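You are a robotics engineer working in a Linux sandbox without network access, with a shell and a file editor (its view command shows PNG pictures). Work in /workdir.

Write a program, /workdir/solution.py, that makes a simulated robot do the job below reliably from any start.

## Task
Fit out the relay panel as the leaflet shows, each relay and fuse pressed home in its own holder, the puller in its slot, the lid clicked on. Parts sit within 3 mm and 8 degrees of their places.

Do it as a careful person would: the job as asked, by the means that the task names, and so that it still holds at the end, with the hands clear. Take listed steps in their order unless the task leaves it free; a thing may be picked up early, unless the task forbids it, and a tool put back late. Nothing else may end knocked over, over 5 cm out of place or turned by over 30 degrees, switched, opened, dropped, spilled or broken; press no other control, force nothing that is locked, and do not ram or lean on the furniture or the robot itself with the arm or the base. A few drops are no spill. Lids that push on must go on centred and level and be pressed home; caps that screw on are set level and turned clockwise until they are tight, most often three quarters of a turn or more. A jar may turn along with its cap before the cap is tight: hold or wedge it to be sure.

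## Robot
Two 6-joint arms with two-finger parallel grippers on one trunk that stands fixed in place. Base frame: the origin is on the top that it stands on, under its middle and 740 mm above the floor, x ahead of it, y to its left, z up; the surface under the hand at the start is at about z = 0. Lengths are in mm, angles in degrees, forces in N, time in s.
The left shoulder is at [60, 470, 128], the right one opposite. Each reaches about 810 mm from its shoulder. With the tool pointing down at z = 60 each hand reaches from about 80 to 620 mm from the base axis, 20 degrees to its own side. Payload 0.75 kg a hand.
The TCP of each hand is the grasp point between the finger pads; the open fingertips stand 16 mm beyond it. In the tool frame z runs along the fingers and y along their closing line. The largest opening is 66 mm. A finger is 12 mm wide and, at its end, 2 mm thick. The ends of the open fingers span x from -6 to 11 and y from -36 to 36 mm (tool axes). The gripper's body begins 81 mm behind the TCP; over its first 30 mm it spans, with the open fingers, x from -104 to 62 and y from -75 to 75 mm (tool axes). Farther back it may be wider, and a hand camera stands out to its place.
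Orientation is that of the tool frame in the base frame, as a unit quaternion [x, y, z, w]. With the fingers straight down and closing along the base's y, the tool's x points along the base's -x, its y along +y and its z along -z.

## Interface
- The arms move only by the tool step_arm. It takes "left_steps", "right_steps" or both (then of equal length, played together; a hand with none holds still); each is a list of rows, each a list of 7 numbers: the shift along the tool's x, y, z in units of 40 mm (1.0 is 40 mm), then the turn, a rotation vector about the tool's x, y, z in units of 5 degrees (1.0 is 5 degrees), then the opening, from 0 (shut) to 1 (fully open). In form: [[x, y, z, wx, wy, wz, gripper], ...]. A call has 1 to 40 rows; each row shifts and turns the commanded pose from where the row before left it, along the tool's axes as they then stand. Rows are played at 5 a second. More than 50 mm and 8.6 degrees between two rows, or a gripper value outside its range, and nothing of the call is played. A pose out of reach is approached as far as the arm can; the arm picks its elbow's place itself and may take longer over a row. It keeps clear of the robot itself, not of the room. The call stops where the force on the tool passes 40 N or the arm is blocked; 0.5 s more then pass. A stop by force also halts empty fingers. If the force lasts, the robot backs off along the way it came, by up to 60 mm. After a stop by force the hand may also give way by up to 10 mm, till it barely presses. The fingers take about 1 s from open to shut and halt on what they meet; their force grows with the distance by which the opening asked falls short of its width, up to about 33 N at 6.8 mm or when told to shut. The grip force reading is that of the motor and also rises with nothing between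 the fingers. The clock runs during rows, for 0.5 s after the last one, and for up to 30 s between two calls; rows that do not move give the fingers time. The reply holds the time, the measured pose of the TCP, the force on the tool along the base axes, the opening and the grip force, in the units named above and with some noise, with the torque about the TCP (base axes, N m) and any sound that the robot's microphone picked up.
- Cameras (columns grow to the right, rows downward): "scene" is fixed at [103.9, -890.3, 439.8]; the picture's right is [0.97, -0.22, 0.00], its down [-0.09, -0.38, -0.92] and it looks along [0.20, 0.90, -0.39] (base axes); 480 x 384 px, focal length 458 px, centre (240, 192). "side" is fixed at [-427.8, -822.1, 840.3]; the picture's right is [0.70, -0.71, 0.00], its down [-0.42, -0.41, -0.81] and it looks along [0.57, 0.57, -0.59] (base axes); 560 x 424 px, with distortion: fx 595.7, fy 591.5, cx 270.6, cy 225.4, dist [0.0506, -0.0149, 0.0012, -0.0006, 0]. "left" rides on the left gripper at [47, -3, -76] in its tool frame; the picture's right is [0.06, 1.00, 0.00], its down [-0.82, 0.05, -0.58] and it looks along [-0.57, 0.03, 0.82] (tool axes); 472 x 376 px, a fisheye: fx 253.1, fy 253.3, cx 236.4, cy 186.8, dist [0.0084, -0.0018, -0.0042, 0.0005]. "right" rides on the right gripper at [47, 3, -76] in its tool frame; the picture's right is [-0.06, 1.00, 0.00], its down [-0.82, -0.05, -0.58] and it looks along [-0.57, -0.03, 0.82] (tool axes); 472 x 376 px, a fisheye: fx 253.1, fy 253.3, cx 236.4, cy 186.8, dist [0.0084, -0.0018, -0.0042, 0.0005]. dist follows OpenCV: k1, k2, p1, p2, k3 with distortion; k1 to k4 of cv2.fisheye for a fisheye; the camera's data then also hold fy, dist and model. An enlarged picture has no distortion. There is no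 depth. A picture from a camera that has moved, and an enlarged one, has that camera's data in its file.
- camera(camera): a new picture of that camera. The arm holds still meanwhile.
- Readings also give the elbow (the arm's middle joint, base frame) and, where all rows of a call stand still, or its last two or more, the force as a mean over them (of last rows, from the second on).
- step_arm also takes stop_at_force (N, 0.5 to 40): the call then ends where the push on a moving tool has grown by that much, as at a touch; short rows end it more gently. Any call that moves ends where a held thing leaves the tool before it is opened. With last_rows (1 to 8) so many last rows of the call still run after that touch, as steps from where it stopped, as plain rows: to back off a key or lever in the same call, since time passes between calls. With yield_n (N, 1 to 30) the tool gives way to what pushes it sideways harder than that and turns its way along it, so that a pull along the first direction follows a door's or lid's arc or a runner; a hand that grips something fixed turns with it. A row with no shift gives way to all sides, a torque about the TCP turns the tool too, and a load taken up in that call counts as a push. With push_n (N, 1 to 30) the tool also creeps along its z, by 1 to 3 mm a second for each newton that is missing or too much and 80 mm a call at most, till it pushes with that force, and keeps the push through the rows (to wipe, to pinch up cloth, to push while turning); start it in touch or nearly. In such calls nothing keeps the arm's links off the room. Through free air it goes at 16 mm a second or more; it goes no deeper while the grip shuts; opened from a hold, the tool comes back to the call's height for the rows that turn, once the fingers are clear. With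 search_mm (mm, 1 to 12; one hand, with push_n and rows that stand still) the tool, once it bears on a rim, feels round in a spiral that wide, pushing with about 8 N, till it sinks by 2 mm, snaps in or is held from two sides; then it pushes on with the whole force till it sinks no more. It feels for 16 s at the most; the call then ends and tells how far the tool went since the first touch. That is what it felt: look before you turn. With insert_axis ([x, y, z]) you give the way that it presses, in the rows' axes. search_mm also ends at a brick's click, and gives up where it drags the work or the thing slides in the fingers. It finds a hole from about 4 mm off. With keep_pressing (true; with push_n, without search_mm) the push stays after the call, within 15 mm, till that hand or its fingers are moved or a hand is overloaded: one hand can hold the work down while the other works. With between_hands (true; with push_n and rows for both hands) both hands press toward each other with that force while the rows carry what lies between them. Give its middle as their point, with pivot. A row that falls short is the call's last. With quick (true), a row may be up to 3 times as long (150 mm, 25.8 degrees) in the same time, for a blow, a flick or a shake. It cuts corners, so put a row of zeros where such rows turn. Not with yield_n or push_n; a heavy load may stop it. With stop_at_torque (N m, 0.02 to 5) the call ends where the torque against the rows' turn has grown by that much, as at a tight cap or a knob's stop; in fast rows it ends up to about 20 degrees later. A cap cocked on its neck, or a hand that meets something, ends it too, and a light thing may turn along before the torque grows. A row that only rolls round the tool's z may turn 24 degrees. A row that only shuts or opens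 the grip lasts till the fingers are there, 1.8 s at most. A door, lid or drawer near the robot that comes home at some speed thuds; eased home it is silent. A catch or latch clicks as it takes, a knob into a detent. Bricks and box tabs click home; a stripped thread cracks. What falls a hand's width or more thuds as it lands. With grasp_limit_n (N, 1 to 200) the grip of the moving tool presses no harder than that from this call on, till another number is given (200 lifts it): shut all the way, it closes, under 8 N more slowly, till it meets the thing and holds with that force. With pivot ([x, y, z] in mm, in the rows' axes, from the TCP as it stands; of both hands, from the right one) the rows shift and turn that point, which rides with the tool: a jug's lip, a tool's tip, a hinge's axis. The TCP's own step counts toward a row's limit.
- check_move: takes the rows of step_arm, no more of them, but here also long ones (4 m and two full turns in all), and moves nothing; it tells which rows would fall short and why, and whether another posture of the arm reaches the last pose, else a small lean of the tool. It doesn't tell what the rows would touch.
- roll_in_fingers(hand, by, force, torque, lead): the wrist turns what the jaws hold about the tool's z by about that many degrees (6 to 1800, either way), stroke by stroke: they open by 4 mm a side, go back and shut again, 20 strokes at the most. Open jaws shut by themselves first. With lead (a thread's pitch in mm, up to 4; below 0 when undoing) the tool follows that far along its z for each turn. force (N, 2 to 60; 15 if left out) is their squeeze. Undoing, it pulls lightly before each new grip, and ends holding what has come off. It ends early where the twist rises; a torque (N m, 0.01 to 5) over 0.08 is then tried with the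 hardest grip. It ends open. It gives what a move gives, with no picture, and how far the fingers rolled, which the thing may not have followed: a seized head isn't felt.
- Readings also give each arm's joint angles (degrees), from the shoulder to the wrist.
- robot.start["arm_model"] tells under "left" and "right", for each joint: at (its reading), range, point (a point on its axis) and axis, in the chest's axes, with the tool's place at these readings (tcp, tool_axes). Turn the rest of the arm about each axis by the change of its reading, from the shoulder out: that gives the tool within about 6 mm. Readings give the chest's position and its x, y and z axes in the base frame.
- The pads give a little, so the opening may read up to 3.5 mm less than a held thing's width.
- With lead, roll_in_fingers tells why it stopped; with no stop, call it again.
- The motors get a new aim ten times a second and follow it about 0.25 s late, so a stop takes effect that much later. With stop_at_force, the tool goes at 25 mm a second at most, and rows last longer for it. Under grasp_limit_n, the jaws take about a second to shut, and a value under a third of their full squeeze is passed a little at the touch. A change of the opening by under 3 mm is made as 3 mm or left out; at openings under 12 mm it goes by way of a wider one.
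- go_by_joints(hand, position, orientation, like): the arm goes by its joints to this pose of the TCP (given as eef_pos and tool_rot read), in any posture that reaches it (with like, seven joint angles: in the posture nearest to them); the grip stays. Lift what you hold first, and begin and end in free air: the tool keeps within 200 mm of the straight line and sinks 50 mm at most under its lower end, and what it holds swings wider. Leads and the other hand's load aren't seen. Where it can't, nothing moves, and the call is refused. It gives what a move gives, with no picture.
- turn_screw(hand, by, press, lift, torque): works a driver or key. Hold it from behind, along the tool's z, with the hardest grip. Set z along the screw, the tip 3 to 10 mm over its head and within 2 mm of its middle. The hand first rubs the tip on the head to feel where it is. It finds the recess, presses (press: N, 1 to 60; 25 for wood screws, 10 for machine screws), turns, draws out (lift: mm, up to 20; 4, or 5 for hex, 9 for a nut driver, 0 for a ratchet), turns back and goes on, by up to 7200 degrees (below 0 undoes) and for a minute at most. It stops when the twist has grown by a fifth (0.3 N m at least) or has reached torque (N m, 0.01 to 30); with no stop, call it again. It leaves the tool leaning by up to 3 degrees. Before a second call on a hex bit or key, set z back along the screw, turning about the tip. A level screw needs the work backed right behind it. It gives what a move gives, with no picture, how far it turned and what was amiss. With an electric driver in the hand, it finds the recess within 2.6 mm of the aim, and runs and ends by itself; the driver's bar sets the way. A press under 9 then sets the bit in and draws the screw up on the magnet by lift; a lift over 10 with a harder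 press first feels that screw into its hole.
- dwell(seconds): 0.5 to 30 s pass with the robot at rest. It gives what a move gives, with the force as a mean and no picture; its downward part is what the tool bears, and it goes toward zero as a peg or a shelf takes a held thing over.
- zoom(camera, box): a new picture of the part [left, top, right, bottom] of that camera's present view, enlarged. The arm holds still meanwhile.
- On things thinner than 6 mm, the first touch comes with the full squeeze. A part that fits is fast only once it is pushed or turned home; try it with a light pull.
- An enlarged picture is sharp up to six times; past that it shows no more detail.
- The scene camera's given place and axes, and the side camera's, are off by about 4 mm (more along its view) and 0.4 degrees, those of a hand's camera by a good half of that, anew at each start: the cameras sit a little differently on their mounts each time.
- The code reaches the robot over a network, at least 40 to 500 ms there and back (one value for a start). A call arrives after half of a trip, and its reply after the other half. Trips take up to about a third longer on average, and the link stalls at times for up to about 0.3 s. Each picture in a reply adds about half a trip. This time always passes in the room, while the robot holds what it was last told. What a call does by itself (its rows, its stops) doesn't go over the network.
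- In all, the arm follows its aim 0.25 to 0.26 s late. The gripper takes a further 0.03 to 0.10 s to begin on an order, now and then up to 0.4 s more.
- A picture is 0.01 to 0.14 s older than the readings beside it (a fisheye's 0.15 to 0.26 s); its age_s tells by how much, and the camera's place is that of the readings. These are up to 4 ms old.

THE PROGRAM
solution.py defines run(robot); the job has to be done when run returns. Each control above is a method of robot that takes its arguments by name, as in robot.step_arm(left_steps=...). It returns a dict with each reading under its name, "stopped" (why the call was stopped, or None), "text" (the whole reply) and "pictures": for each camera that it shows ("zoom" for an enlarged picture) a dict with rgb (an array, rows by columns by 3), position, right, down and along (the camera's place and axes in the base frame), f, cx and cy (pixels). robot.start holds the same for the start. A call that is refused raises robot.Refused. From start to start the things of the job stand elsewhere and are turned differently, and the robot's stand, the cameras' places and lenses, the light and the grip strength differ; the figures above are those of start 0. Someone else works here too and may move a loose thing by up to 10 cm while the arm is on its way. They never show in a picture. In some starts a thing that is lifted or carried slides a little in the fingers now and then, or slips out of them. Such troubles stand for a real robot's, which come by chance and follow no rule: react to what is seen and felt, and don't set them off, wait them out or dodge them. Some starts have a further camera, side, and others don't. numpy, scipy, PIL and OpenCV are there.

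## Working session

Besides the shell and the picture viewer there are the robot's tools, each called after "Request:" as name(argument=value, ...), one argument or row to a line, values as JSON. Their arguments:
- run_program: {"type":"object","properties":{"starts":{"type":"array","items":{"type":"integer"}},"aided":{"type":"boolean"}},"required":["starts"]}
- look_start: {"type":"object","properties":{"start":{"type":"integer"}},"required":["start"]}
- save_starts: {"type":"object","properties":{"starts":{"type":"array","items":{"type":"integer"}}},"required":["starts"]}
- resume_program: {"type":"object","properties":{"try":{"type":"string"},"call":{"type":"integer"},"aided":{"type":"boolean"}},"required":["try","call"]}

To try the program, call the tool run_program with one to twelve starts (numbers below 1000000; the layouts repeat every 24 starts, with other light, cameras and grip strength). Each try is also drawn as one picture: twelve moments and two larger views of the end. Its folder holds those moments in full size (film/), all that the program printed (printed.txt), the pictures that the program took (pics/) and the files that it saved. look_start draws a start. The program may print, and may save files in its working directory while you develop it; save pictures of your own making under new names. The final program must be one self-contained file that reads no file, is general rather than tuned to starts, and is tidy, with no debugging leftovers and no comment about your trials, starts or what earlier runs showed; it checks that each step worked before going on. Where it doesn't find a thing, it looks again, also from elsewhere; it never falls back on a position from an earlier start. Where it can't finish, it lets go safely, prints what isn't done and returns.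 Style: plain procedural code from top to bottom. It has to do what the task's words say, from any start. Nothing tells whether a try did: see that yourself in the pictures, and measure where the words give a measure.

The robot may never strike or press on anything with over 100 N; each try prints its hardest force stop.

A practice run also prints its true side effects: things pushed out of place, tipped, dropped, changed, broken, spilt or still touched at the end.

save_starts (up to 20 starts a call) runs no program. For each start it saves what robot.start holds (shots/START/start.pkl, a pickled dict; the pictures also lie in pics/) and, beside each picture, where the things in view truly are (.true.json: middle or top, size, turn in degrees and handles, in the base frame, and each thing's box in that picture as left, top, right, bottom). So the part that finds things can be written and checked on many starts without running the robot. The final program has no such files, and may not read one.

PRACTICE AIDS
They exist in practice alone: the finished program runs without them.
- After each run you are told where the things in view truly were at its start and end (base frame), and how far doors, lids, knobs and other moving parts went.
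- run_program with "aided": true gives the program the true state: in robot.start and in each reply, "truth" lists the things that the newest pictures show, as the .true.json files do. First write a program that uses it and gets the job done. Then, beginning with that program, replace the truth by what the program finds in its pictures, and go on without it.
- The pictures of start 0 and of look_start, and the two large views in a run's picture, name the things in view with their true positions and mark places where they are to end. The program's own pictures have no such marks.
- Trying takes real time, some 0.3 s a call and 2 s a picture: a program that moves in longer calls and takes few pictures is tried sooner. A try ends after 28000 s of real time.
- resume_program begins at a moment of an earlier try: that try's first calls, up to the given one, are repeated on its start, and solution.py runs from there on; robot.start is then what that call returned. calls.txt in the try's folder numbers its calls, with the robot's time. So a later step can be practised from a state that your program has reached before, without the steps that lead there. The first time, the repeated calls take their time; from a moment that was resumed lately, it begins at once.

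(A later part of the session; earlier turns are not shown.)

View /tmp/a.png

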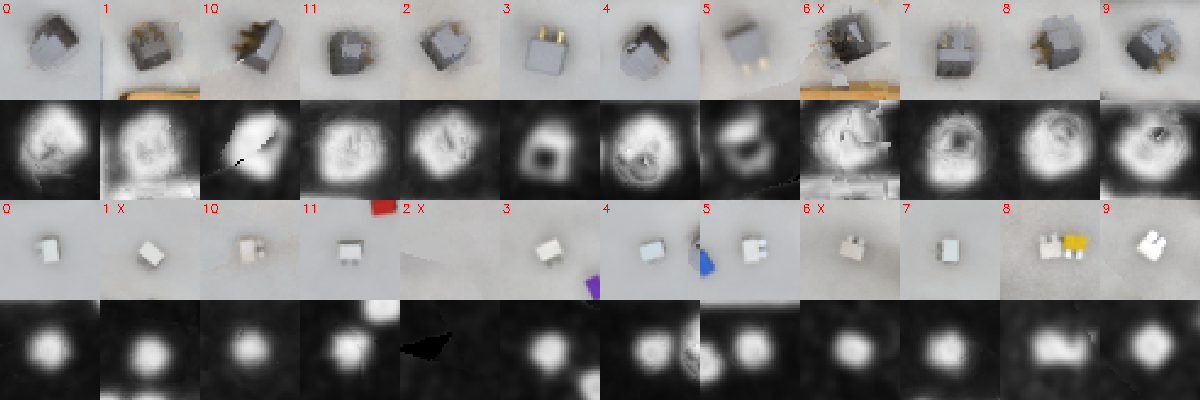

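```bash
cd /workdir/dev; ls; wc -l src/*; cat src/10_geom* src/20_arm*
```

```text
a1.py
a2.py
a3.py
a4.py
a5.py
a6.py
ba.pkl
ba.py
ba2.py
base.py
build.py
cam.py
col.py
cs.pkl
devlog.py
dv.py
e1.py
e10.py
e11.py
e12.py
e13.py
e14.py
e2.py
e20.py
e21.py
e22.py
e23.py
e24.py
e3.py
e4.py
e5.py
e6.py
e7.py
e8.py
e9.py
ed.py
fake.py
fk.py
fk21.py
kin.py
lg.py
lg2.py
lg3.py
lib.py
lid0.pkl
m1.py
m10.py
m11.py
m11b.py
m12.py
m13.py
m14.py
m15.py
m16.py
m17.py
m18.py
m2.py
m3.py
m4.py
m5.py
m6.py
m7.py
m8.py
m9.py
maps.pkl
p2.py
reg0.pkl
reg0.py
sm.py
src
src_ctx5
src_ctx6
st.pkl
stiff.py
t1.py
t1s.py
t2.py
t3.py
t3a.py
t4.py
t5.py
t6.py
t7.py
t8.py
t9.py
tr.sh
w1.py
w2.py
w3.py
w4.py
w5.py
  156 src/10_geom.py
  226 src/20_arm.py
  155 src/30_panel.py
   61 src/35_kinds.py
  204 src/40_room.py
  189 src/50_survey.py
  237 src/55_fit.py
  188 src/60_look.py
  171 src/65_plan.py
  335 src/70_insert.py
   74 src/90_main.py
 1996 total
import cv2
import numpy as np
from scipy import ndimage
from scipy.optimize import least_squares
from scipy.spatial.transform import Rotation

# ---------------------------------------------------------------- geometry

HANDS = ("right", "left")
SIDE = {"left": 1.0, "right": -1.0}
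UPPER_ARM, UPPER_BEND, FOREARM, WRIST_TO_TCP = 305.94, np.radians(11.31), 300.0, 199.75
JOINT_LOW = np.radians([-100, -98, 32, -168, 16, -168])
JOINT_HIGH = np.radians([74.5, 65, 171, 168, 120, 168])
TIP = np.array([0, 0, 16.0])
LENS = np.array([47.0, 0, -76])
WRIST = np.array([0, 0, -WRIST_TO_TCP])
DOWN = np.diag([-1.0, 1, -1])
UP = np.array([0, 0, 1.0])


def rx(a):
    c, s = np.cos(a), np.sin(a)
    return np.array([[1, 0, 0], [0, c, -s], [0, s, c]])


def ry(a):
    c, s = np.cos(a), np.sin(a)
    return np.array([[c, 0, s], [0, 1, 0], [-s, 0, c]])


def rz(a):
    c, s = np.cos(a), np.sin(a)
    return np.array([[c, -s, 0], [s, c, 0], [0, 0, 1]])


def pose(R, p):
    T = np.eye(4)
    T[:3, :3], T[:3, 3] = R, p
    return T


def inv(T):
    return pose(T[:3, :3].T, -T[:3, :3].T @ T[:3, 3])


def apply(T, points):
    return np.asarray(points, float) @ T[:3, :3].T + T[:3, 3]


def shifted(T, by):
    return pose(T[:3, :3], T[:3, 3] + by)


def twist(v):
    """The pose of a shift (mm) and a rotation vector (degrees)."""
    return pose(cv2.Rodrigues(np.radians(v[3:6]))[0], v[:3])


def twist_about(point, v):
    T = twist(v)
    return shifted(T, point - T[:3, :3] @ point)


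def turn_of(R):
    """The rotation vector of R in degrees."""
    return np.degrees(cv2.Rodrigues(np.ascontiguousarray(R[:3, :3]))[0][:, 0])


def twist_of(T):
    return np.r_[T[:3, 3], turn_of(T)]


def between(A, B, share):
    turn = twist(np.r_[0, 0, 0, turn_of(A[:3, :3].T @ B[:3, :3]) * share])
    return shifted(A @ turn, (B[:3, 3] - A[:3, 3]) * share)


def tool_turn(yaw, tilt, lean=0.0):
    """Tool axes: yaw is the heading of its -x, tilt lifts the camera side, lean lifts one finger."""
    return rz(np.radians(yaw)) @ ry(np.radians(tilt)) @ rx(np.radians(lean)) @ DOWN


def shoulder(hand):
    return np.array([60, 470 * SIDE[hand], 128.0])


def chain(hand, q):
    """The joints' axes, a point on each, and the tool's pose."""
    m = -SIDE[hand]
    waist = rz(m * q[0])
    fore = waist @ ry(q[1] + q[2])
    root = shoulder(hand)
    elbow = root + (waist @ ry(q[1] + UPPER_BEND))[:, 2] * UPPER_ARM
    wrist = elbow + fore[:, 2] * FOREARM
    rolled = fore @ rz(m * q[3])
    R = rolled @ ry(q[4]) @ rz(m * q[5])
    axes = np.array([m * UP, waist[:, 1], waist[:, 1], m * fore[:, 2], rolled[:, 1], m * R[:, 2]])
    return axes, np.array([root, root, elbow, wrist, wrist, wrist]), pose(R, wrist + R[:, 2] * WRIST_TO_TCP)


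def forward(hand, q):
    return chain(hand, q)[2]


def inverse(hand, T):
    """Joint angles for the tool pose T, elbow up; NaN if it is too far."""
    m = -SIDE[hand]
    w = T[:3, 3] - T[:3, 2] * WRIST_TO_TCP - shoulder(hand)
    c = (w @ w - UPPER_ARM ** 2 - FOREARM ** 2) / (2 * UPPER_ARM * FOREARM)
    if abs(c) > 1:
        return np.full(6, np.nan)
    waist, bend = np.arctan2(w[1], w[0]), np.arccos(c)
    upper = np.arctan2(np.hypot(w[0], w[1]), w[2]) - np.arctan2(FOREARM * np.sin(bend), UPPER_ARM + FOREARM * c)
    M = (rz(waist) @ ry(upper + bend)).T @ T[:3, :3]
    return np.array([m * waist, upper - UPPER_BEND, bend + UPPER_BEND, m * np.arctan2(M[1, 2], M[0, 2]),
                     np.arccos(np.clip(M[2, 2], -1, 1)), m * np.arctan2(M[2, 1], -M[2, 0])])


def lever(hand, q, point):
    """How a point of the tool moves with each joint (3 x 6, mm per radian)."""
    axes, roots, _ = chain(hand, q)
    return np.cross(axes, point - roots).T


def project(picture, points):
    """Pixels of points given in the camera's own frame."""
    X = np.asarray(points, float)
    k = picture.get("dist")
    if picture.get("model") == "fisheye":
        r = np.hypot(X[..., 0], X[..., 1]) + 1e-9
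        t = np.arctan2(r, X[..., 2])
        t2 = t * t
        s = t * (1 + t2 * (k[0] + t2 * (k[1] + t2 * (k[2] + t2 * k[3])))) / r
        x, y = X[..., 0] * s, X[..., 1] * s
    else:
        z = np.maximum(X[..., 2], 1e-3)
        x, y = X[..., 0] / z, X[..., 1] / z
    return np.stack([picture["cx"] - 0.5 + picture["f"] * x,
                     picture["cy"] - 0.5 + picture.get("fy", picture["f"]) * y], -1)


def sample(image, pixels):
    uv = pixels.astype(np.float32)
    return cv2.remap(image, uv[..., 0], uv[..., 1], cv2.INTER_LINEAR, borderMode=cv2.BORDER_REPLICATE)


def inside(picture, pixels, margin=0):
    rows, columns = picture["rgb"].shape[:2]
    u, v = pixels[..., 0], pixels[..., 1]
    return (u >= margin) & (u <= columns - 1 - margin) & (v >= margin) & (v <= rows - 1 - margin)


def stated_camera(picture):
    u, _, v = np.linalg.svd(np.stack([picture["right"], picture["down"], picture["along"]], 1))
    return pose(u @ v, picture["position"])


# ---------------------------------------------------------------- arms
# Poses are true ones. The errors of each arm's joints, camera mount and foot are learned from the
# panel, and each joint trails its command by a sag and a friction band that are fed forward.

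STIFFNESS = np.array([110, 250, 150, 45, 75, 15.0])
ERROR_SPREAD = np.array([3, 3, 3, 3, 3, 3, 2.5, 2.5, 2.5, 0.35, 0.35, 0.35, 4, 4, 3, 0.3, 0.3, 0.01])
ARM = {}
LINK = {}


def read_pose(reply, hand):
    return pose(Rotation.from_quat(reply[hand + "_tool_rot"]).as_matrix(), reply[hand + "_eef_pos"])


def note(reply):
    for hand in HANDS:
        arm = ARM[hand]
        arm["q"] = inverse(hand, read_pose(reply, hand))
        arm["width"] = reply[hand + "_grip_width"]
        arm["force"] = np.array(reply.get(hand + "_mean force", reply[hand + "_contact_force"]))
    LINK["clock"] = reply["clock"]
    for line in reply["text"].split("\n"):
        if line.startswith("heard:"):
            LINK["heard"] += line.replace(",", " ").split()[1:]
    return reply


def wake_arms(robot):
    LINK.update(robot=robot, heard=[])
    for hand in HANDS:
        T = read_pose(robot.start, hand)
        lens = robot.start["pictures"][hand]
        ARM[hand] = dict(bias=np.zeros(6), grip=1.0, lens=lens, camera=inv(T) @ stated_camera(lens))
        set_errors(hand, np.zeros(18))
    note(robot.start)
    for hand in HANDS:
        resync(hand)


def set_errors(hand, errors):
    ARM[hand].update(errors=errors, offsets=np.radians(errors[:6]), foot=twist_about(shoulder(hand), errors[12:]),
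                     mount=twist_about(LENS, errors[6:12]) @ ARM[hand]["camera"])


def joints_for(hand, T):
    return inverse(hand, inv(ARM[hand]["foot"]) @ T) - ARM[hand]["offsets"]


def tool_at(hand, q=None):
    return ARM[hand]["foot"] @ forward(hand, (ARM[hand]["q"] if q is None else q) + ARM[hand]["offsets"])


def within_limits(q, spare=0.0):
    return bool(np.all(q > JOINT_LOW + np.radians(spare)) and np.all(q < JOINT_HIGH - np.radians(spare)))


def lag(hand, q, way):
    """How far the command has to lead the joints when they last moved the given way."""
    axes, roots, T = chain(hand, q)
    load = np.zeros(6)
    for mass, place, carried_by in ((1.0, roots[3] + 100 * T[:3, 2], 6), (0.8, roots[3], 3), (0.5, roots[2], 2)):
        load[:carried_by] += mass * 9.81e-3 * (np.cross(axes, place - roots) @ -UP)[:carried_by]
    sag = -load * [0, 0.123, 0.107, 0.49, 0.22, 0]
    band = np.array([0.3, 0.08, 0.08, 0.13, 0.13, 0.24]) + np.abs(load) * [0, 0.072, 0.072, 0, 0, 0]
    return np.radians(sag + band * way) + ARM[hand]["bias"]


def row_between(A, B, grip):
    step = inv(A) @ B
    return [float(v) for v in (*step[:3, 3] / 40, *turn_of(step) / 5, grip)]


def lose_track(hand):
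    """Guesses the arm's command from where it stands."""
    arm = ARM[hand]
    q = np.clip(arm["q"] + lag(hand, arm["q"], 0.0), JOINT_LOW, JOINT_HIGH)
    arm.update(command=forward(hand, q), known=False, aim=arm["q"], way=np.zeros(6))


def resync(hand):
    """Makes the arm's command known by giving it an absolute one at the place where it stands."""
    robot, arm = LINK["robot"], ARM[hand]
    lose_track(hand)
    try:
        note(robot.go_by_joints(hand=hand, position=arm["command"][:3, 3].tolist(),
                                orientation=Rotation.from_matrix(arm["command"][:3, :3]).as_quat().tolist(),
                                like=np.degrees(np.insert(arm["q"], 2, 0)).tolist()))
    except robot.Refused:
        say("REFUSED resync")  # dev
        return
    arm["known"] = True


def play(hand, commands, rest=0, **options):
    """Sends commanded poses as rows; tells whether all were played."""
    robot, arm = LINK["robot"], ARM[hand]
    commands = list(commands) + [commands[-1] if len(commands) else arm["command"]] * rest
    for first in range(0, len(commands), 40):
        part = [arm["command"]] + commands[first:first + 40]
        rows = [row_between(A, B, arm["grip"]) for A, B in zip(part, part[1:])]
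        try:
            reply = note(robot.step_arm(**{hand + "_steps": rows}, **options))
        except robot.Refused:
            say("REFUSED", traceback.format_exc()[-200:])  # dev
            return False
        arm["command"] = part[-1]
        if reply["stopped"] or "out of reach" in reply["text"]:
            lose_track(hand)
            return False
    return True


def follow(hand, path, rest=1, free=True, push=None, **options):
    """Runs along joint angles, one row each. In free air the lag that is left over is learned."""
    arm = ARM[hand]
    if not np.all(np.isfinite(path)):
        return False
    commands = []
    last = arm["q"] if free else arm["aim"]
    for k, q in enumerate(path):
        moved = np.abs(q - last) > np.radians(0.03)
        arm["way"] = np.where(moved, np.sign(q - last), arm["way"])
        last = np.where(moved, q, last)
        extra = 0.0 if push is None else push * (k + 1) / len(path)
        commands.append(forward(hand, q + lag(hand, q, arm["way"]) + extra))
    arm["aim"] = path[-1]
    smooth, previous = [], arm["command"]
    for T in commands:
        step = inv(previous) @ T
        count = int(max(np.linalg.norm(step[:3, 3]) / 49, np.linalg.norm(turn_of(step)) / 8.5)) + 1
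        smooth += [between(previous, T, (i + 1) / count) for i in range(count)]
        previous = T
    done = play(hand, smooth, rest, **options)
    if done and free:
        arm["bias"] = np.clip(arm["bias"] + 0.25 * (path[-1] - arm["q"]), -0.01, 0.01)
    return done


def joint_path(hand, start, goal, step=36.0, turn=6.8):
    """Rows along a straight line in joint space, slowing toward the end."""
    shares = np.linspace(0, 1, 13)
    poses = [forward(hand, start + (goal - start) * s) for s in shares]
    rows = np.cumsum([0] + [max(np.linalg.norm(B[:3, 3] - A[:3, 3]) / step, np.linalg.norm(turn_of(inv(A) @ B)) / turn,
                                1e-6) for A, B in zip(poses, poses[1:])])
    marks = np.linspace(0, rows[-1], int(rows[-1] + 0.4) + 2)[1:]
    if rows[-1] > 1.5:
        marks = np.insert(marks, -1, marks[-1] - 0.25)
    return [start + (goal - start) * s for s in np.interp(marks, rows, shares)]


def line_path(hand, start, goal, step=15.0):
    count = int(max(np.linalg.norm(goal[:3, 3] - start[:3, 3]) / step, np.linalg.norm(turn_of(inv(start) @ goal)) / 5)) + 1
    return [joints_for(hand, between(start, goal, (i + 1) / count)) for i in range(count)]


def go_line(hand, T, step=15.0, **options):
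    return follow(hand, line_path(hand, tool_at(hand), T, step), **options)


def miss(hand, T, point=TIP):
    return apply(tool_at(hand), point) - apply(T, point)


def beyond(values, slack):
    return values - np.clip(values, -slack, slack)


def nudge(hand, T, point, down, lead=0.0, slack=0.0):
    """One small step down. The wrist, which has the least friction, swings a point of the tool toward its place."""
    command = ARM[hand]["command"]
    reach = np.radians(np.cross(command[:3, :2].T, command[:3, :3] @ (point - WRIST)))
    aside = np.clip(-0.75 * beyond(miss(hand, T, point)[:2], slack), -2, 2)
    swing = np.linalg.solve(reach[:, :2] @ reach[:, :2].T + 0.8 * np.eye(2), reach[:, :2] @ aside)
    righting = np.clip(-0.5 * beyond(turn_of(inv(T) @ tool_at(hand)), np.array([1.5, 1.5, 0.1]) + slack), -0.5, 0.5)
    command = command @ twist_about(WRIST, np.r_[0, 0, 0, swing, 0]) @ twist_about(point, np.r_[0, 0, 0, righting])
    joints = inverse(hand, shifted(command, -UP * max(down + swing @ reach[:, 2], 0))) + lead
    return bool(np.all(np.isfinite(joints))) and play(hand, [forward(hand, joints)])


def bearing(hand):
    return ARM[hand]["force"][2] > 6.5


def creep(hand, T, point, height, within, stride=3.5):
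    """Lowers a point of the tool in small steps till it stands so high over its place, or bears on something."""
    for _ in range(int(abs(miss(hand, T, point)[2] - height) / stride) + 12):
        off = miss(hand, T, point)
        if off[2] - height < 0.5 and np.linalg.norm(off[:2]) < within:
            return True
        if not nudge(hand, T, point, min(0.7 * (off[2] - height), stride)) or bearing(hand):
            return False
    return bool(np.all(np.abs(miss(hand, T, point) - UP * height) < 2.0))


def pressing(hand, q, point, force):
    """The lead of the joints that makes a point of the tool press straight down with a force."""
    return lever(hand, q, apply(forward(hand, q), point)).T @ (-UP * force) / 1000 / STIFFNESS


def set_grip(hand, opening, rest=1, **options):
    """Opens the fingers to so many mm."""
    ARM[hand]["grip"] = float(np.clip(opening / 66.0, 0, 1))
    play(hand, [], rest, **options)
    return ARM[hand]["width"]


def camera_of(picture):
    return tool_at(picture["hand"], picture["q"]) @ ARM[picture["hand"]]["mount"]


def photo(hand, target=None, span=None):
    """A picture of the hand's camera: all of it, or enlarged to so many mm around a point."""
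    robot, arm = LINK["robot"], ARM[hand]
    if target is None:
        picture = robot.camera(camera=hand)["pictures"][hand]
    else:
        point = apply(inv(tool_at(hand) @ arm["mount"]), target)
        rows, columns = arm["lens"]["rgb"].shape[:2]
        half = int(np.clip(arm["lens"]["f"] * span / np.linalg.norm(point) / 2, 36, 150))
        u, v = np.clip(project(arm["lens"], point), half, [columns - half, rows - half]).astype(int).tolist()
        picture = robot.zoom(camera=hand, box=[u - half, v - half, u + half, v + half])["pictures"]["zoom"]
    turn = stated_camera(picture)[:3, :3] @ arm["camera"][:3, :3].T
    arm["q"] = inverse(hand, pose(turn, forward(hand, arm["q"])[:3, 3]))
    return dict(picture, hand=hand, q=arm["q"], opening=arm["width"])
```

```bash
cd /workdir/dev; cat src/30_panel* src/35_kinds* src/40_room*
```

```text
# ---------------------------------------------------------------- the panel
# Panel frame: origin in the middle of its top, x away from the robot, y to the left.

PANEL_HEIGHT, COLLAR_HEIGHT = 34.0, 3.45
RIM = {"cube": (31.3, 31.3), "micro": (26.2, 18.6), "maxi": (12.2, 32.6), "mini": (22.2, 8.5), "puller": (11.6, 15.1)}
PRINT_X = {"cube": 17.3, "micro": 19.75, "maxi": -15.1, "mini": -55.2}

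# name, kind, place on the panel, the label printed by it and that label's height and width
HOLDERS = [
    ("black relay", "cube", (38, 84), "FAN", (5.8, 14.9)),
    ("yellow relay", "cube", (38, 37), "GLOW", (5.6, 23.3)),
    ("grey relay", "cube", (38, -10), "PUMP", (5.8, 21.7)),
    ("small brown relay", "micro", (38, -51), "HORN", (4.6, 17.5)),
    ("small blue relay", "micro", (38, -88), "LAMP", (4.7, 17.9)),
    ("large blue fuse", "maxi", (-4, 82), "60 A", (5.6, 15.0)),
    ("large orange fuse", "maxi", (-4, 36), "40 A", (5.6, 14.9)),
    ("large red fuse", "maxi", (-4, -10), "50 A", (5.6, 14.9)),
    ("large green fuse", "maxi", (-4, -56), "30 A", (5.6, 14.9)),
    ("small orange fuse", "mini", (-39, 92), "5", (5.4, 4.5)),
    ("small red fuse", "mini", (-39, 69), "10", (5.4, 7.4)),
    ("small blue fuse", "mini", (-39, 46), "15", (5.8, 7.8)),
    ("small yellow fuse", "mini", (-39, 23), "20", (5.4, 8.2)),
    ("small red fuse", "mini", (-39, 0), "10", (5.4, 7.4)),
    ("small green fuse", "mini", (-39, -23), "30", (5.2, 8.2)),
    ("small white fuse", "mini", (-39, -46), "25", (5.4, 8.2)),
    ("small blue fuse", "mini", (-39, -69), "15", (5.8, 7.8)),
    ("small purple fuse", "mini", (-39, -92), "3", (5.2, 4.5)),
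    ("fuse puller", "puller", (-4, -94), "", None),
]
PANEL = {}


def mark_template(size, text, blur, cell):
    """What a holder's rim or a printed label looks like from above."""
    half = [int(np.ceil((s / 2 + (1.0 if text else 1.5)) / cell)) for s in size]
    X, Y = np.meshgrid(*[(np.arange(8 * n + 4) - 4 * n - 1.5) * cell / 4 for n in half], indexing="ij")
    if text:
        sheet = np.zeros((120, 420), np.uint8)
        cv2.putText(sheet, text, (20, 90), cv2.FONT_HERSHEY_SIMPLEX, 3, 255, 12, cv2.LINE_AA)
        x, y, w, h = cv2.boundingRect(sheet)
        image = sample(sheet, np.stack([x + w / 2 - 0.5 + Y * w / size[1], y + h / 2 - 0.5 + X * h / size[0]], -1)) / 255
    else:
        image = np.abs(np.maximum(np.abs(X) - size[0] / 2, np.abs(Y) - size[1] / 2)) < 1.0
    image = cv2.resize(image.astype(np.float32), (2 * half[1] + 1, 2 * half[0] + 1), interpolation=cv2.INTER_AREA)
    return cv2.GaussianBlur(image, (0, 0), blur / cell, borderType=cv2.BORDER_CONSTANT)


def draw_panel():
    """Templates of the single marks, and a rough one of the whole top."""
    marks, whole = [], np.zeros((131, 221), np.float32)
    for index, (_, kind, (x, y), text, size) in enumerate(HOLDERS):
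        found = [((x, y, COLLAR_HEIGHT), RIM[kind], "")]
        if text:
            found.append(((PRINT_X[kind], y + (0.0 if text[0] == "1" or kind in ("cube", "micro") else 0.2), 0), size, text))
        for place, extent, words in found:
            marks.append(dict(holder=index, place=np.array(place), text=words, image=mark_template(extent, words, 0.5, 0.25)))
            small = mark_template(extent, words, 0.8, 1.0) * (1.0 if words else 0.5)
            i, j = round(65 - place[0]) - small.shape[0] // 2, round(110 - place[1]) - small.shape[1] // 2
            whole[i:i + small.shape[0], j:j + small.shape[1]] += small
    PANEL.update(marks=marks, whole=whole - cv2.GaussianBlur(whole, (0, 0), 3), sights=[], filled={})


def peak(scores):
    """The best score and its place, to a fraction of a cell, from the middle of the array."""
    _, best, _, (j, i) = cv2.minMaxLoc(scores)
    if not (0 < i < scores.shape[0] - 1 and 0 < j < scores.shape[1] - 1):
        return -1.0, np.zeros(2)
    fine = [0.5 * (a - b) / (a - 2 * best + b - 1e-9)
            for a, b in (scores[[i - 1, i + 1], j], scores[i, [j - 1, j + 1]])]
    return best, np.array([i, j]) + fine - (np.array(scores.shape) - 1) / 2


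def plan_view(picture, image, to_camera, middle, shape, cell):
    """The image laid on a level plane: rows run along -x, columns along -y."""
    X, Y = np.meshgrid(*[-(np.arange(n) - (n - 1) / 2) * cell for n in shape], indexing="ij")
    return sample(image, project(picture, apply(to_camera, np.stack([X, Y, 0 * X], -1) + middle)))


def brightness(picture):
    return np.sqrt(picture["rgb"].mean(2, dtype=np.float32))


def rough_panel(picture, C, reach, turns, heights):
    """Corrects a camera pose in the panel's frame by matching the whole top."""
    grey, whole = brightness(picture), PANEL["whole"]
    best = (-np.inf, C)
    for height in heights:
        for turn in turns:
            tried = twist([0, 0, height, 0, 0, turn]) @ C
            view = plan_view(picture, grey, inv(tried), (0, 0, 1), np.array(whole.shape) + 2 * reach, 1.0)
            view = np.clip(view - cv2.GaussianBlur(view, (0, 0), 3), -1, 1)
            score, place = peak(cv2.matchTemplate(view, whole, cv2.TM_CCORR))
            if score > best[0]:
                best = (score, shifted(tried, [*place, 0]))
    return best[1]


def fine_panel(picture, C, reaches=(6, 4, 2.5), spread=(25, 5), least=5):
    """Fits a camera pose in the panel's frame to the marks; gives it, how many agree, and its covariance."""
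    grey, scale, first = brightness(picture), 253 / picture["f"], C
    for reach in reaches:
        to_camera, places, pixels = inv(C), [], []
        for mark in PANEL["marks"]:
            covered = not mark["text"] and mark["holder"] in PANEL["filled"]
            if covered or not inside(picture, project(picture, apply(to_camera, mark["place"])), 5):
                continue
            view = plan_view(picture, grey, to_camera, mark["place"], np.array(mark["image"].shape) + int(8 * reach), 0.25)
            score, place = peak(cv2.matchTemplate(view, mark["image"], cv2.TM_CCOEFF_NORMED))
            if score > (0.55 if mark["text"] else 0.35):
                places.append(mark["place"])
                pixels.append(project(picture, apply(to_camera, mark["place"] - [*place * 0.25, 0])))
        if len(places) < least:
            return first, 0, None

        def misfit(v):
            seen = project(picture, apply(inv(twist(v) @ C), places))
            return np.r_[scale * (seen - pixels).ravel(), 0.25 * twist_of(twist(v) @ C @ inv(first)) / np.repeat(spread, 3)]

        fit = least_squares(misfit, np.zeros(6), loss="cauchy", f_scale=(reach / 3.2) ** 1.7, max_nfev=12)
        C = twist(fit.x) @ C
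    agreed = int(np.sum(np.hypot(*fit.fun[:-6].reshape(-1, 2).T) < 0.6))
    return C, agreed, np.linalg.inv(fit.jac.T @ fit.jac + 1e-6 * np.eye(6)) * 0.25 ** 2


def sight_panel(picture, reach=0, turns=range(-6, 7, 2), least=12):
    """The camera's pose in the panel's frame, kept for the calibration; None if the panel doesn't show."""
    C = inv(PANEL["pose"]) @ camera_of(picture)
    if reach:
        C = rough_panel(picture, C, reach, turns, (-10, 0, 10))
    C, agreed, covariance = fine_panel(picture, C)
    if agreed < least:
        return None
    whiten = np.linalg.inv(np.linalg.cholesky(covariance + np.diag([0.15] * 3 + [0.05] * 3) ** 2))
    PANEL["sights"].append(dict(hand=picture["hand"], q=picture["q"], seen=inv(C), whiten=whiten))
    return C


def calibrate():
    """Fits both arms' errors and the panel's place and turn to all sightings."""
    def misfit(v):
        PANEL["pose"] = twist([v[0], v[1], PANEL_HEIGHT, 0, 0, v[2]])
        for hand, errors in zip(HANDS, v[3:].reshape(2, -1)):
            set_errors(hand, errors)
        off = [s["whiten"] @ twist_of(inv(PANEL["pose"]) @ camera_of(s) @ s["seen"]) for s in PANEL["sights"]]
        return np.r_[np.ravel(off), v[3:] / np.tile(ERROR_SPREAD, 2)]

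    v = np.r_[twist_of(PANEL["pose"])[[0, 1, 5]], ARM[HANDS[0]]["errors"], ARM[HANDS[1]]["errors"]]
    for step in range(5):
        off = misfit(v)
        if step in (0, 2):
            slopes = np.array([(misfit(v + nudge) - off) / 0.01 for nudge in 0.01 * np.eye(len(v))])
        weight = 1 / np.hypot(1, off / 2.5) if step else 1.0
        v = v - np.linalg.solve(slopes * weight @ slopes.T, slopes @ (weight * off))
    return misfit(v)

# ---------------------------------------------------------------- the parts
# Part frame: origin under the middle of the body, z from the blades to the head, x along the blades' width.
# The lid's body is its handle, and its shell hangs where the others have blades.
#   blades  their width, how far their middles stand from the axis in x and in y, and their length
#   blob    the radius of the part's patch on the map
#   hold    the height at which the pads take it; axes: those of its axes that may lie between them
#   seat    the height of its origin over the panel's top when it is home
#   way     how far it sinks from the first touch; short: how much of that is left to the fingertips
#   held    how much of the way may be left when it is let go
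#   aim     how well it is centred before it is lowered
#   probe   the force that may bear on it before it is known to have entered; push: the force after that

KINDS = {
    "cube": dict(body=(28, 28, 25), round=1.2, blades=(6.6, 7.2, 7.1, 10.2), blob=13.0, hold=12.0, axes=(0, 1),
                 seat=0, way=10.2, short=2.0, held=5.6, aim=0.6, probe=10, push=30),
    "micro": dict(body=(23, 15.5, 25), round=1.4, blades=(6.3, 5, 2.8, 10.2), blob=11.0, hold=12.0, axes=(0, 1),
                  seat=0, way=10.2, short=2.0, held=5.6, aim=0.6, probe=10, push=30),
    "maxi": dict(body=(29.2, 8.9, 21.6), round=0.6, blades=(8.2, 8.2, 0, 12.8), blob=11.5, hold=12.0, axes=(0,),
                 seat=0, way=12.8, short=2.5, held=7.0, aim=0.6, probe=10, push=30),
    "mini": dict(body=(19.1, 5.0, 12.3), round=0.5, blades=(5.3, 4.65, 0, 6.6), blob=6.5, hold=7.5, axes=(0,),
                 seat=0, way=6.6, short=2.8, held=3.6, aim=0.55, probe=14, push=26),
    "puller": dict(body=(12, 8, 36), round=0.5, blades=(0, 0, 0, 0), blob=6.0, hold=25.0, axes=(0, 1),
                   seat=-12, way=15.45, short=0.3, held=2.5, aim=0.7, probe=8, push=10),
    "lid": dict(body=(60, 11.6, 23), round=1.0, blades=(0, 116, 67.6, 36), blob=20.0, hold=12.0, axes=(1,),
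                seat=30, way=6.0, short=-1.0, held=3.3, aim=0.9, probe=10, push=30),
}
HUES = {"red": (0, 9), "orange": (15, 11), "brown": (13, 7), "yellow": (40, 12), "green": (124, 35),
        "blue": (233, 18), "purple": (272, 20), "wood": (26, 9)}
PAD = np.array([3.2, 0, 12.5])


def lattice(xs, ys, zs):
    return np.stack(np.meshgrid(xs, ys, zs, indexing="ij"), -1).reshape(-1, 3).astype(float)


def colour_of(name):
    return {"fuse puller": "white", "lid": "red"}.get(name) or name.split()[-2]


def blade_block(kind):
    width, x, y, length = KINDS[kind]["blades"]
    return x + width / 2, y + 0.4, length


def part_points(kind):
    (w, t, body), (x, y, length) = KINDS[kind]["body"], blade_block(kind)
    xs, ys = [np.linspace(-half, half, int(half / 12) + 2) for half in (x, y)]
    return np.concatenate([lattice([-w / 2, 0, w / 2], [-t / 2, t / 2], [0, body]), lattice(xs, ys, [-length, 0])])


def middle_of(kind, T):
    return apply(T, UP * KINDS[kind]["body"][2] / 2)


def holder_pose(index, half_turns=0):
    """The pose of a part that is home; no index means the lid."""
    kind, place = ("lid", (0, 0)) if index is None else HOLDERS[index][1:3]
    turn = np.pi * (half_turns + 0.5 * (kind not in ("micro", "mini")))
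    return PANEL["pose"] @ pose(rz(turn), [*place, KINDS[kind]["seat"]])


# ---------------------------------------------------------------- keeping clear
# Everything on the table is a box: a pose and half sizes.

TABLE_END, TABLE_BACK = 598.0, 710.0
ROOM = {}
PARTS = []


def box(frame, low, high):
    low, high = np.array(low, float), np.array(high, float)
    return frame @ shifted(np.eye(4), (low + high) / 2), (high - low) / 2


def furnish():
    """Puts the robot's own body and the panel into the room."""
    P, base = PANEL["pose"], np.eye(4)
    ROOM.update(
        body=[box(pose(ry(np.radians(-20)), 0), (-30, -30, 0), (30, 30, 600)), box(base, (-45, -45, 0), (45, 45, 45))]
        + [box(base, (-10, y - 70, 0), (130, y + 70, 170)) for y in (470, -470)]
        + [box(pose(rz(turn), [60, y, 0]), (-100, -42, 0), (100, 42, 20)) for y in (470, -470) for turn in np.arange(4) * np.pi / 4],
        panel=[box(P, (-68, -116, -34), (68, 116, -6)), box(P, (-64, -112, -6), (64, 112, COLLAR_HEIGHT))],
        plate=[box(P, (-74.5, -145, -34), (74.5, 145, -28))],
        bolts=[box(P, (x - 5.5, y - 5.5, -28), (x + 5.5, y + 5.5, -24)) for x in (-60, 60) for y in (-133, 133)],
        glands=[box(P, (68, y - 8, -26), (84, y + 8, -9)) for y in (70, 35, -61)])


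def finger_section(z):
    """The finger's x range, and its inner and outer face counted from the pad, at a height along the tool."""
    back = 16 - z
    return (max(-1.8 - 0.38 * back, -27), 8.2 + 0.21 * back if back < 52 else 28), (0.05 * back, min(2 + 0.35 * back, 25))


def finger_points():
    points = []
    for z in (16, 13, 10, 6, 2, -3, -8, -14, -20, -28, -36, -44, -52, -62, -72):
        xs, ys = finger_section(z)
        points += [lattice(np.linspace(*xs, 4), ys, [z]), lattice(xs, [np.mean(ys)], [z])]
    return np.concatenate(points)


FINGER = finger_points()
PALM = np.concatenate([
    lattice([-27, 0, 27], np.linspace(-75, 75, 9), [-79, -100]),
    lattice([62], [-10, 10], [-82]), lattice([52], [-10, 10], [-70]), lattice([40], [-10, 10], [-79]),
    lattice([-101], [-23, 0, 23], [-96]), lattice([-111], [-23, 0, 23], [-118]), lattice([-80], [-23, 0, 23], [-105, -130]),
    lattice([-60], [-23, 23], [-113]),
    [[45 * np.cos(a), 45 * np.sin(a), z] for a in np.arange(8) * np.pi / 4 for z in (-135, -175, -220)]])


def hand_points(opening):
    half = FINGER + [0, opening / 2, 0]
    return np.concatenate([half, half * [1, -1, 1], PALM])


def part_boxes(part):
    """The boxes of a part, or one that surely holds it if only its place is known."""
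    (w, t, body), (x, y, length) = KINDS[part["kind"]]["body"], blade_block(part["kind"])
    if part["pose"] is None:
        half, height = body / 2 + 0.7 * length + 3, w if part["kind"] == "micro" else t
        return [box(shifted(np.eye(4), part["place"]), (-half, -half, -t / 2), (half, half, height - t / 2 + 2))]
    return [box(part["pose"], (-w / 2, -t / 2, 0), (w / 2, t / 2, body)), box(part["pose"], (-x, -y, -length), (x, y, 0))]


def arm_boxes(hand, q):
    _, roots, _ = chain(hand, q + ARM[hand]["offsets"])
    T, boxes = tool_at(hand, q), []
    for low, high in zip(roots[1:3], roots[2:4]):
        axes = np.linalg.svd([high - low])[2].T
        boxes.append((pose(axes, (low + high) / 2), np.array([175, 40, 40.0])))
    return boxes + [box(T, (-27, -45, -79), (28, 45, 16)), box(T, (-30, -75, -135), (30, 75, -79)),
                    box(T, (-111, -25, -135), (62, 25, -70)), box(T, (-45, -45, -235), (45, 45, -135))]


def obstacles(without=None, more=(), loose=True):
    boxes = [b for group in ROOM.values() for b in group] + list(more)
    for part in PARTS if loose else []:
        if part is not without and part["place"] is not None:
            boxes += part_boxes(part)
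    frames = np.array([inv(frame) for frame, _ in boxes])
    return frames[:, :3, :3], frames[:, :3, 3], np.array([half for _, half in boxes])


def box_distance(local, half):
    out = np.abs(local) - half
    return np.linalg.norm(np.maximum(out, 0), axis=-1) + np.minimum(out.max(-1), 0)


def distances(points, boxes, within=60.0):
    """Each point's distance to the nearest box, up to a limit."""
    R, t, half = boxes
    middle = (points.min(0) + points.max(0)) / 2
    near = box_distance(R @ middle + t, half) < np.linalg.norm(points.max(0) - middle) + within
    if not near.any():
        return np.full(len(points), within)
    local = points @ R[near].transpose(0, 2, 1) + t[near, None]
    return np.minimum(box_distance(local, half[near, None]).min(0), within)


def from_foot(hand, points):
    return np.linalg.norm(points - shoulder(hand) * [1, 1, 0], axis=1).min()


def clearance(hand, q, boxes, points, margins=0.0):
    """How near the tool's points and the arm come to the boxes, the table, or walls that may stand around it."""
    _, roots, T = chain(hand, q + ARM[hand]["offsets"])
    tool = apply(ARM[hand]["foot"] @ T, points)
    forearm = np.linspace(roots[2], roots[3], 8)
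    return min((np.minimum(distances(tool, boxes), tool[:, 2]) - margins).min(),
               distances(forearm, boxes, 110).min() - 50, from_foot(hand, tool) - 112,
               TABLE_END - np.abs(tool[:, 1]).max(), TABLE_END - 45 - np.abs(forearm[:, 1]).max(), TABLE_BACK - tool[:, 0].max())


def way_to(hand, goal, boxes, points, margin):
    """Joint angles to pass through so that the hand keeps clear of everything; None if there is no such way."""
    start = ARM[hand]["q"]
    ends = [(q, tool_at(hand, q)[:3, 3], clearance(hand, q, boxes, points)) for q in (start, goal)]

    def is_clear(a, b):
        for q in joint_path(hand, a, b, 20, 5):
            here = tool_at(hand, q)[:3, 3]
            needed = min([margin] + [room - 1 + 0.15 * np.linalg.norm(here - place) for _, place, room in ends])
            if clearance(hand, q, boxes, points) < needed:
                return False
        return True

    def raised(q, by):
        T = tool_at(hand, q)
        for inward in (0, 0.5, 1.5):
            toward = (shoulder(hand) - T[:3, 3]) * [1, 1, 0]
            above = joints_for(hand, shifted(T, by * (UP + inward * toward / np.linalg.norm(toward))))
            if within_limits(above):
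                return above
        return q

    home = home_joints(hand)
    routes = [[goal]]
    for by in (40, 90, 160):
        first, last = raised(start, by), raised(goal, by)
        routes += [[first, goal], [last, goal], [first, last, goal]]
    routes += [[first, home, last, goal], [home, goal]]
    for route in routes:
        if all(is_clear(a, b) for a, b in zip([start] + route, route)):
            return route
    return None


def other_than(hand):
    return HANDS[1 - HANDS.index(hand)]


def travel(hand, T, held=None, rest=1, margin=22.0, beside=False):
    """Takes the hand through free air to a pose, beside the other arm or with that one sent home first."""
    goal, other = joints_for(hand, T), other_than(hand)
    if not within_limits(goal):
        return False
    if not ARM[hand]["known"]:
        resync(hand)
    if not beside and np.abs(ARM[other]["q"] - home_joints(other))[:3].max() > 0.1:
        go_home(other)
    points = hand_points(max(ARM[hand]["width"], 66 * ARM[hand]["grip"]))
    if held is not None:
        points = np.concatenate([points, apply(held["in_hand"], part_points(held["kind"]))])
    route = way_to(hand, goal, obstacles(held, arm_boxes(other, ARM[other]["q"])), points, margin)
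    if route is None:
        return False
    path = [q for a, b in zip([ARM[hand]["q"]] + route, route) for q in joint_path(hand, a, b)]
    return follow(hand, path, rest)


def home_joints(hand):
    return joints_for(hand, pose(DOWN, [290, 450 * SIDE[hand], 250]))


def go_home(hand):
    return travel(hand, tool_at(hand, home_joints(hand)), rest=0, beside=True)


def viewing(target, R, distance, aim=(-0.66, 0, 0.75)):
    """The tool pose that has the target so far before the camera, just beyond the fingertips."""
    return pose(R, np.asarray(target) - R @ (np.array(aim) * distance + LENS))


def go_to_view(hand, target, distance, unlike=(), slant=0.0):
    """Puts the camera over a point, as nearly upright (or at the given slant) as the arm and the room allow."""
    boxes, points, choices = obstacles(), hand_points(66), []
    ARM[hand]["grip"] = 1.0
    for yaw in range(0, 360, 20):
        for tilt in (-10, 5, 20, 32, 42, 55):
            for lean in (0, -20, 20):
                for far in (1.0, 1.4):
                    T = viewing(target, tool_turn(yaw, tilt, lean), distance * far)
                    q = joints_for(hand, T)
                    if within_limits(q, 2):
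                        ray = (apply(T, LENS) - target) / (distance * far)
                        cost = abs(np.degrees(np.arccos(min(ray[2], 1))) - slant) + 50 * (far - 1)
                        cost += 0.25 * np.degrees(np.abs(q - ARM[hand]["q"])).max()
                        cost += sum(max(0, 80 - 200 * np.linalg.norm(ray - seen)) for seen in unlike)
                        choices.append((cost, len(choices), T, q, ray))
    for _, _, T, q, ray in sorted(choices)[:150]:
        if clearance(hand, q, boxes, points) > 24 and travel(hand, T, rest=2):
            return ray
    return None
```

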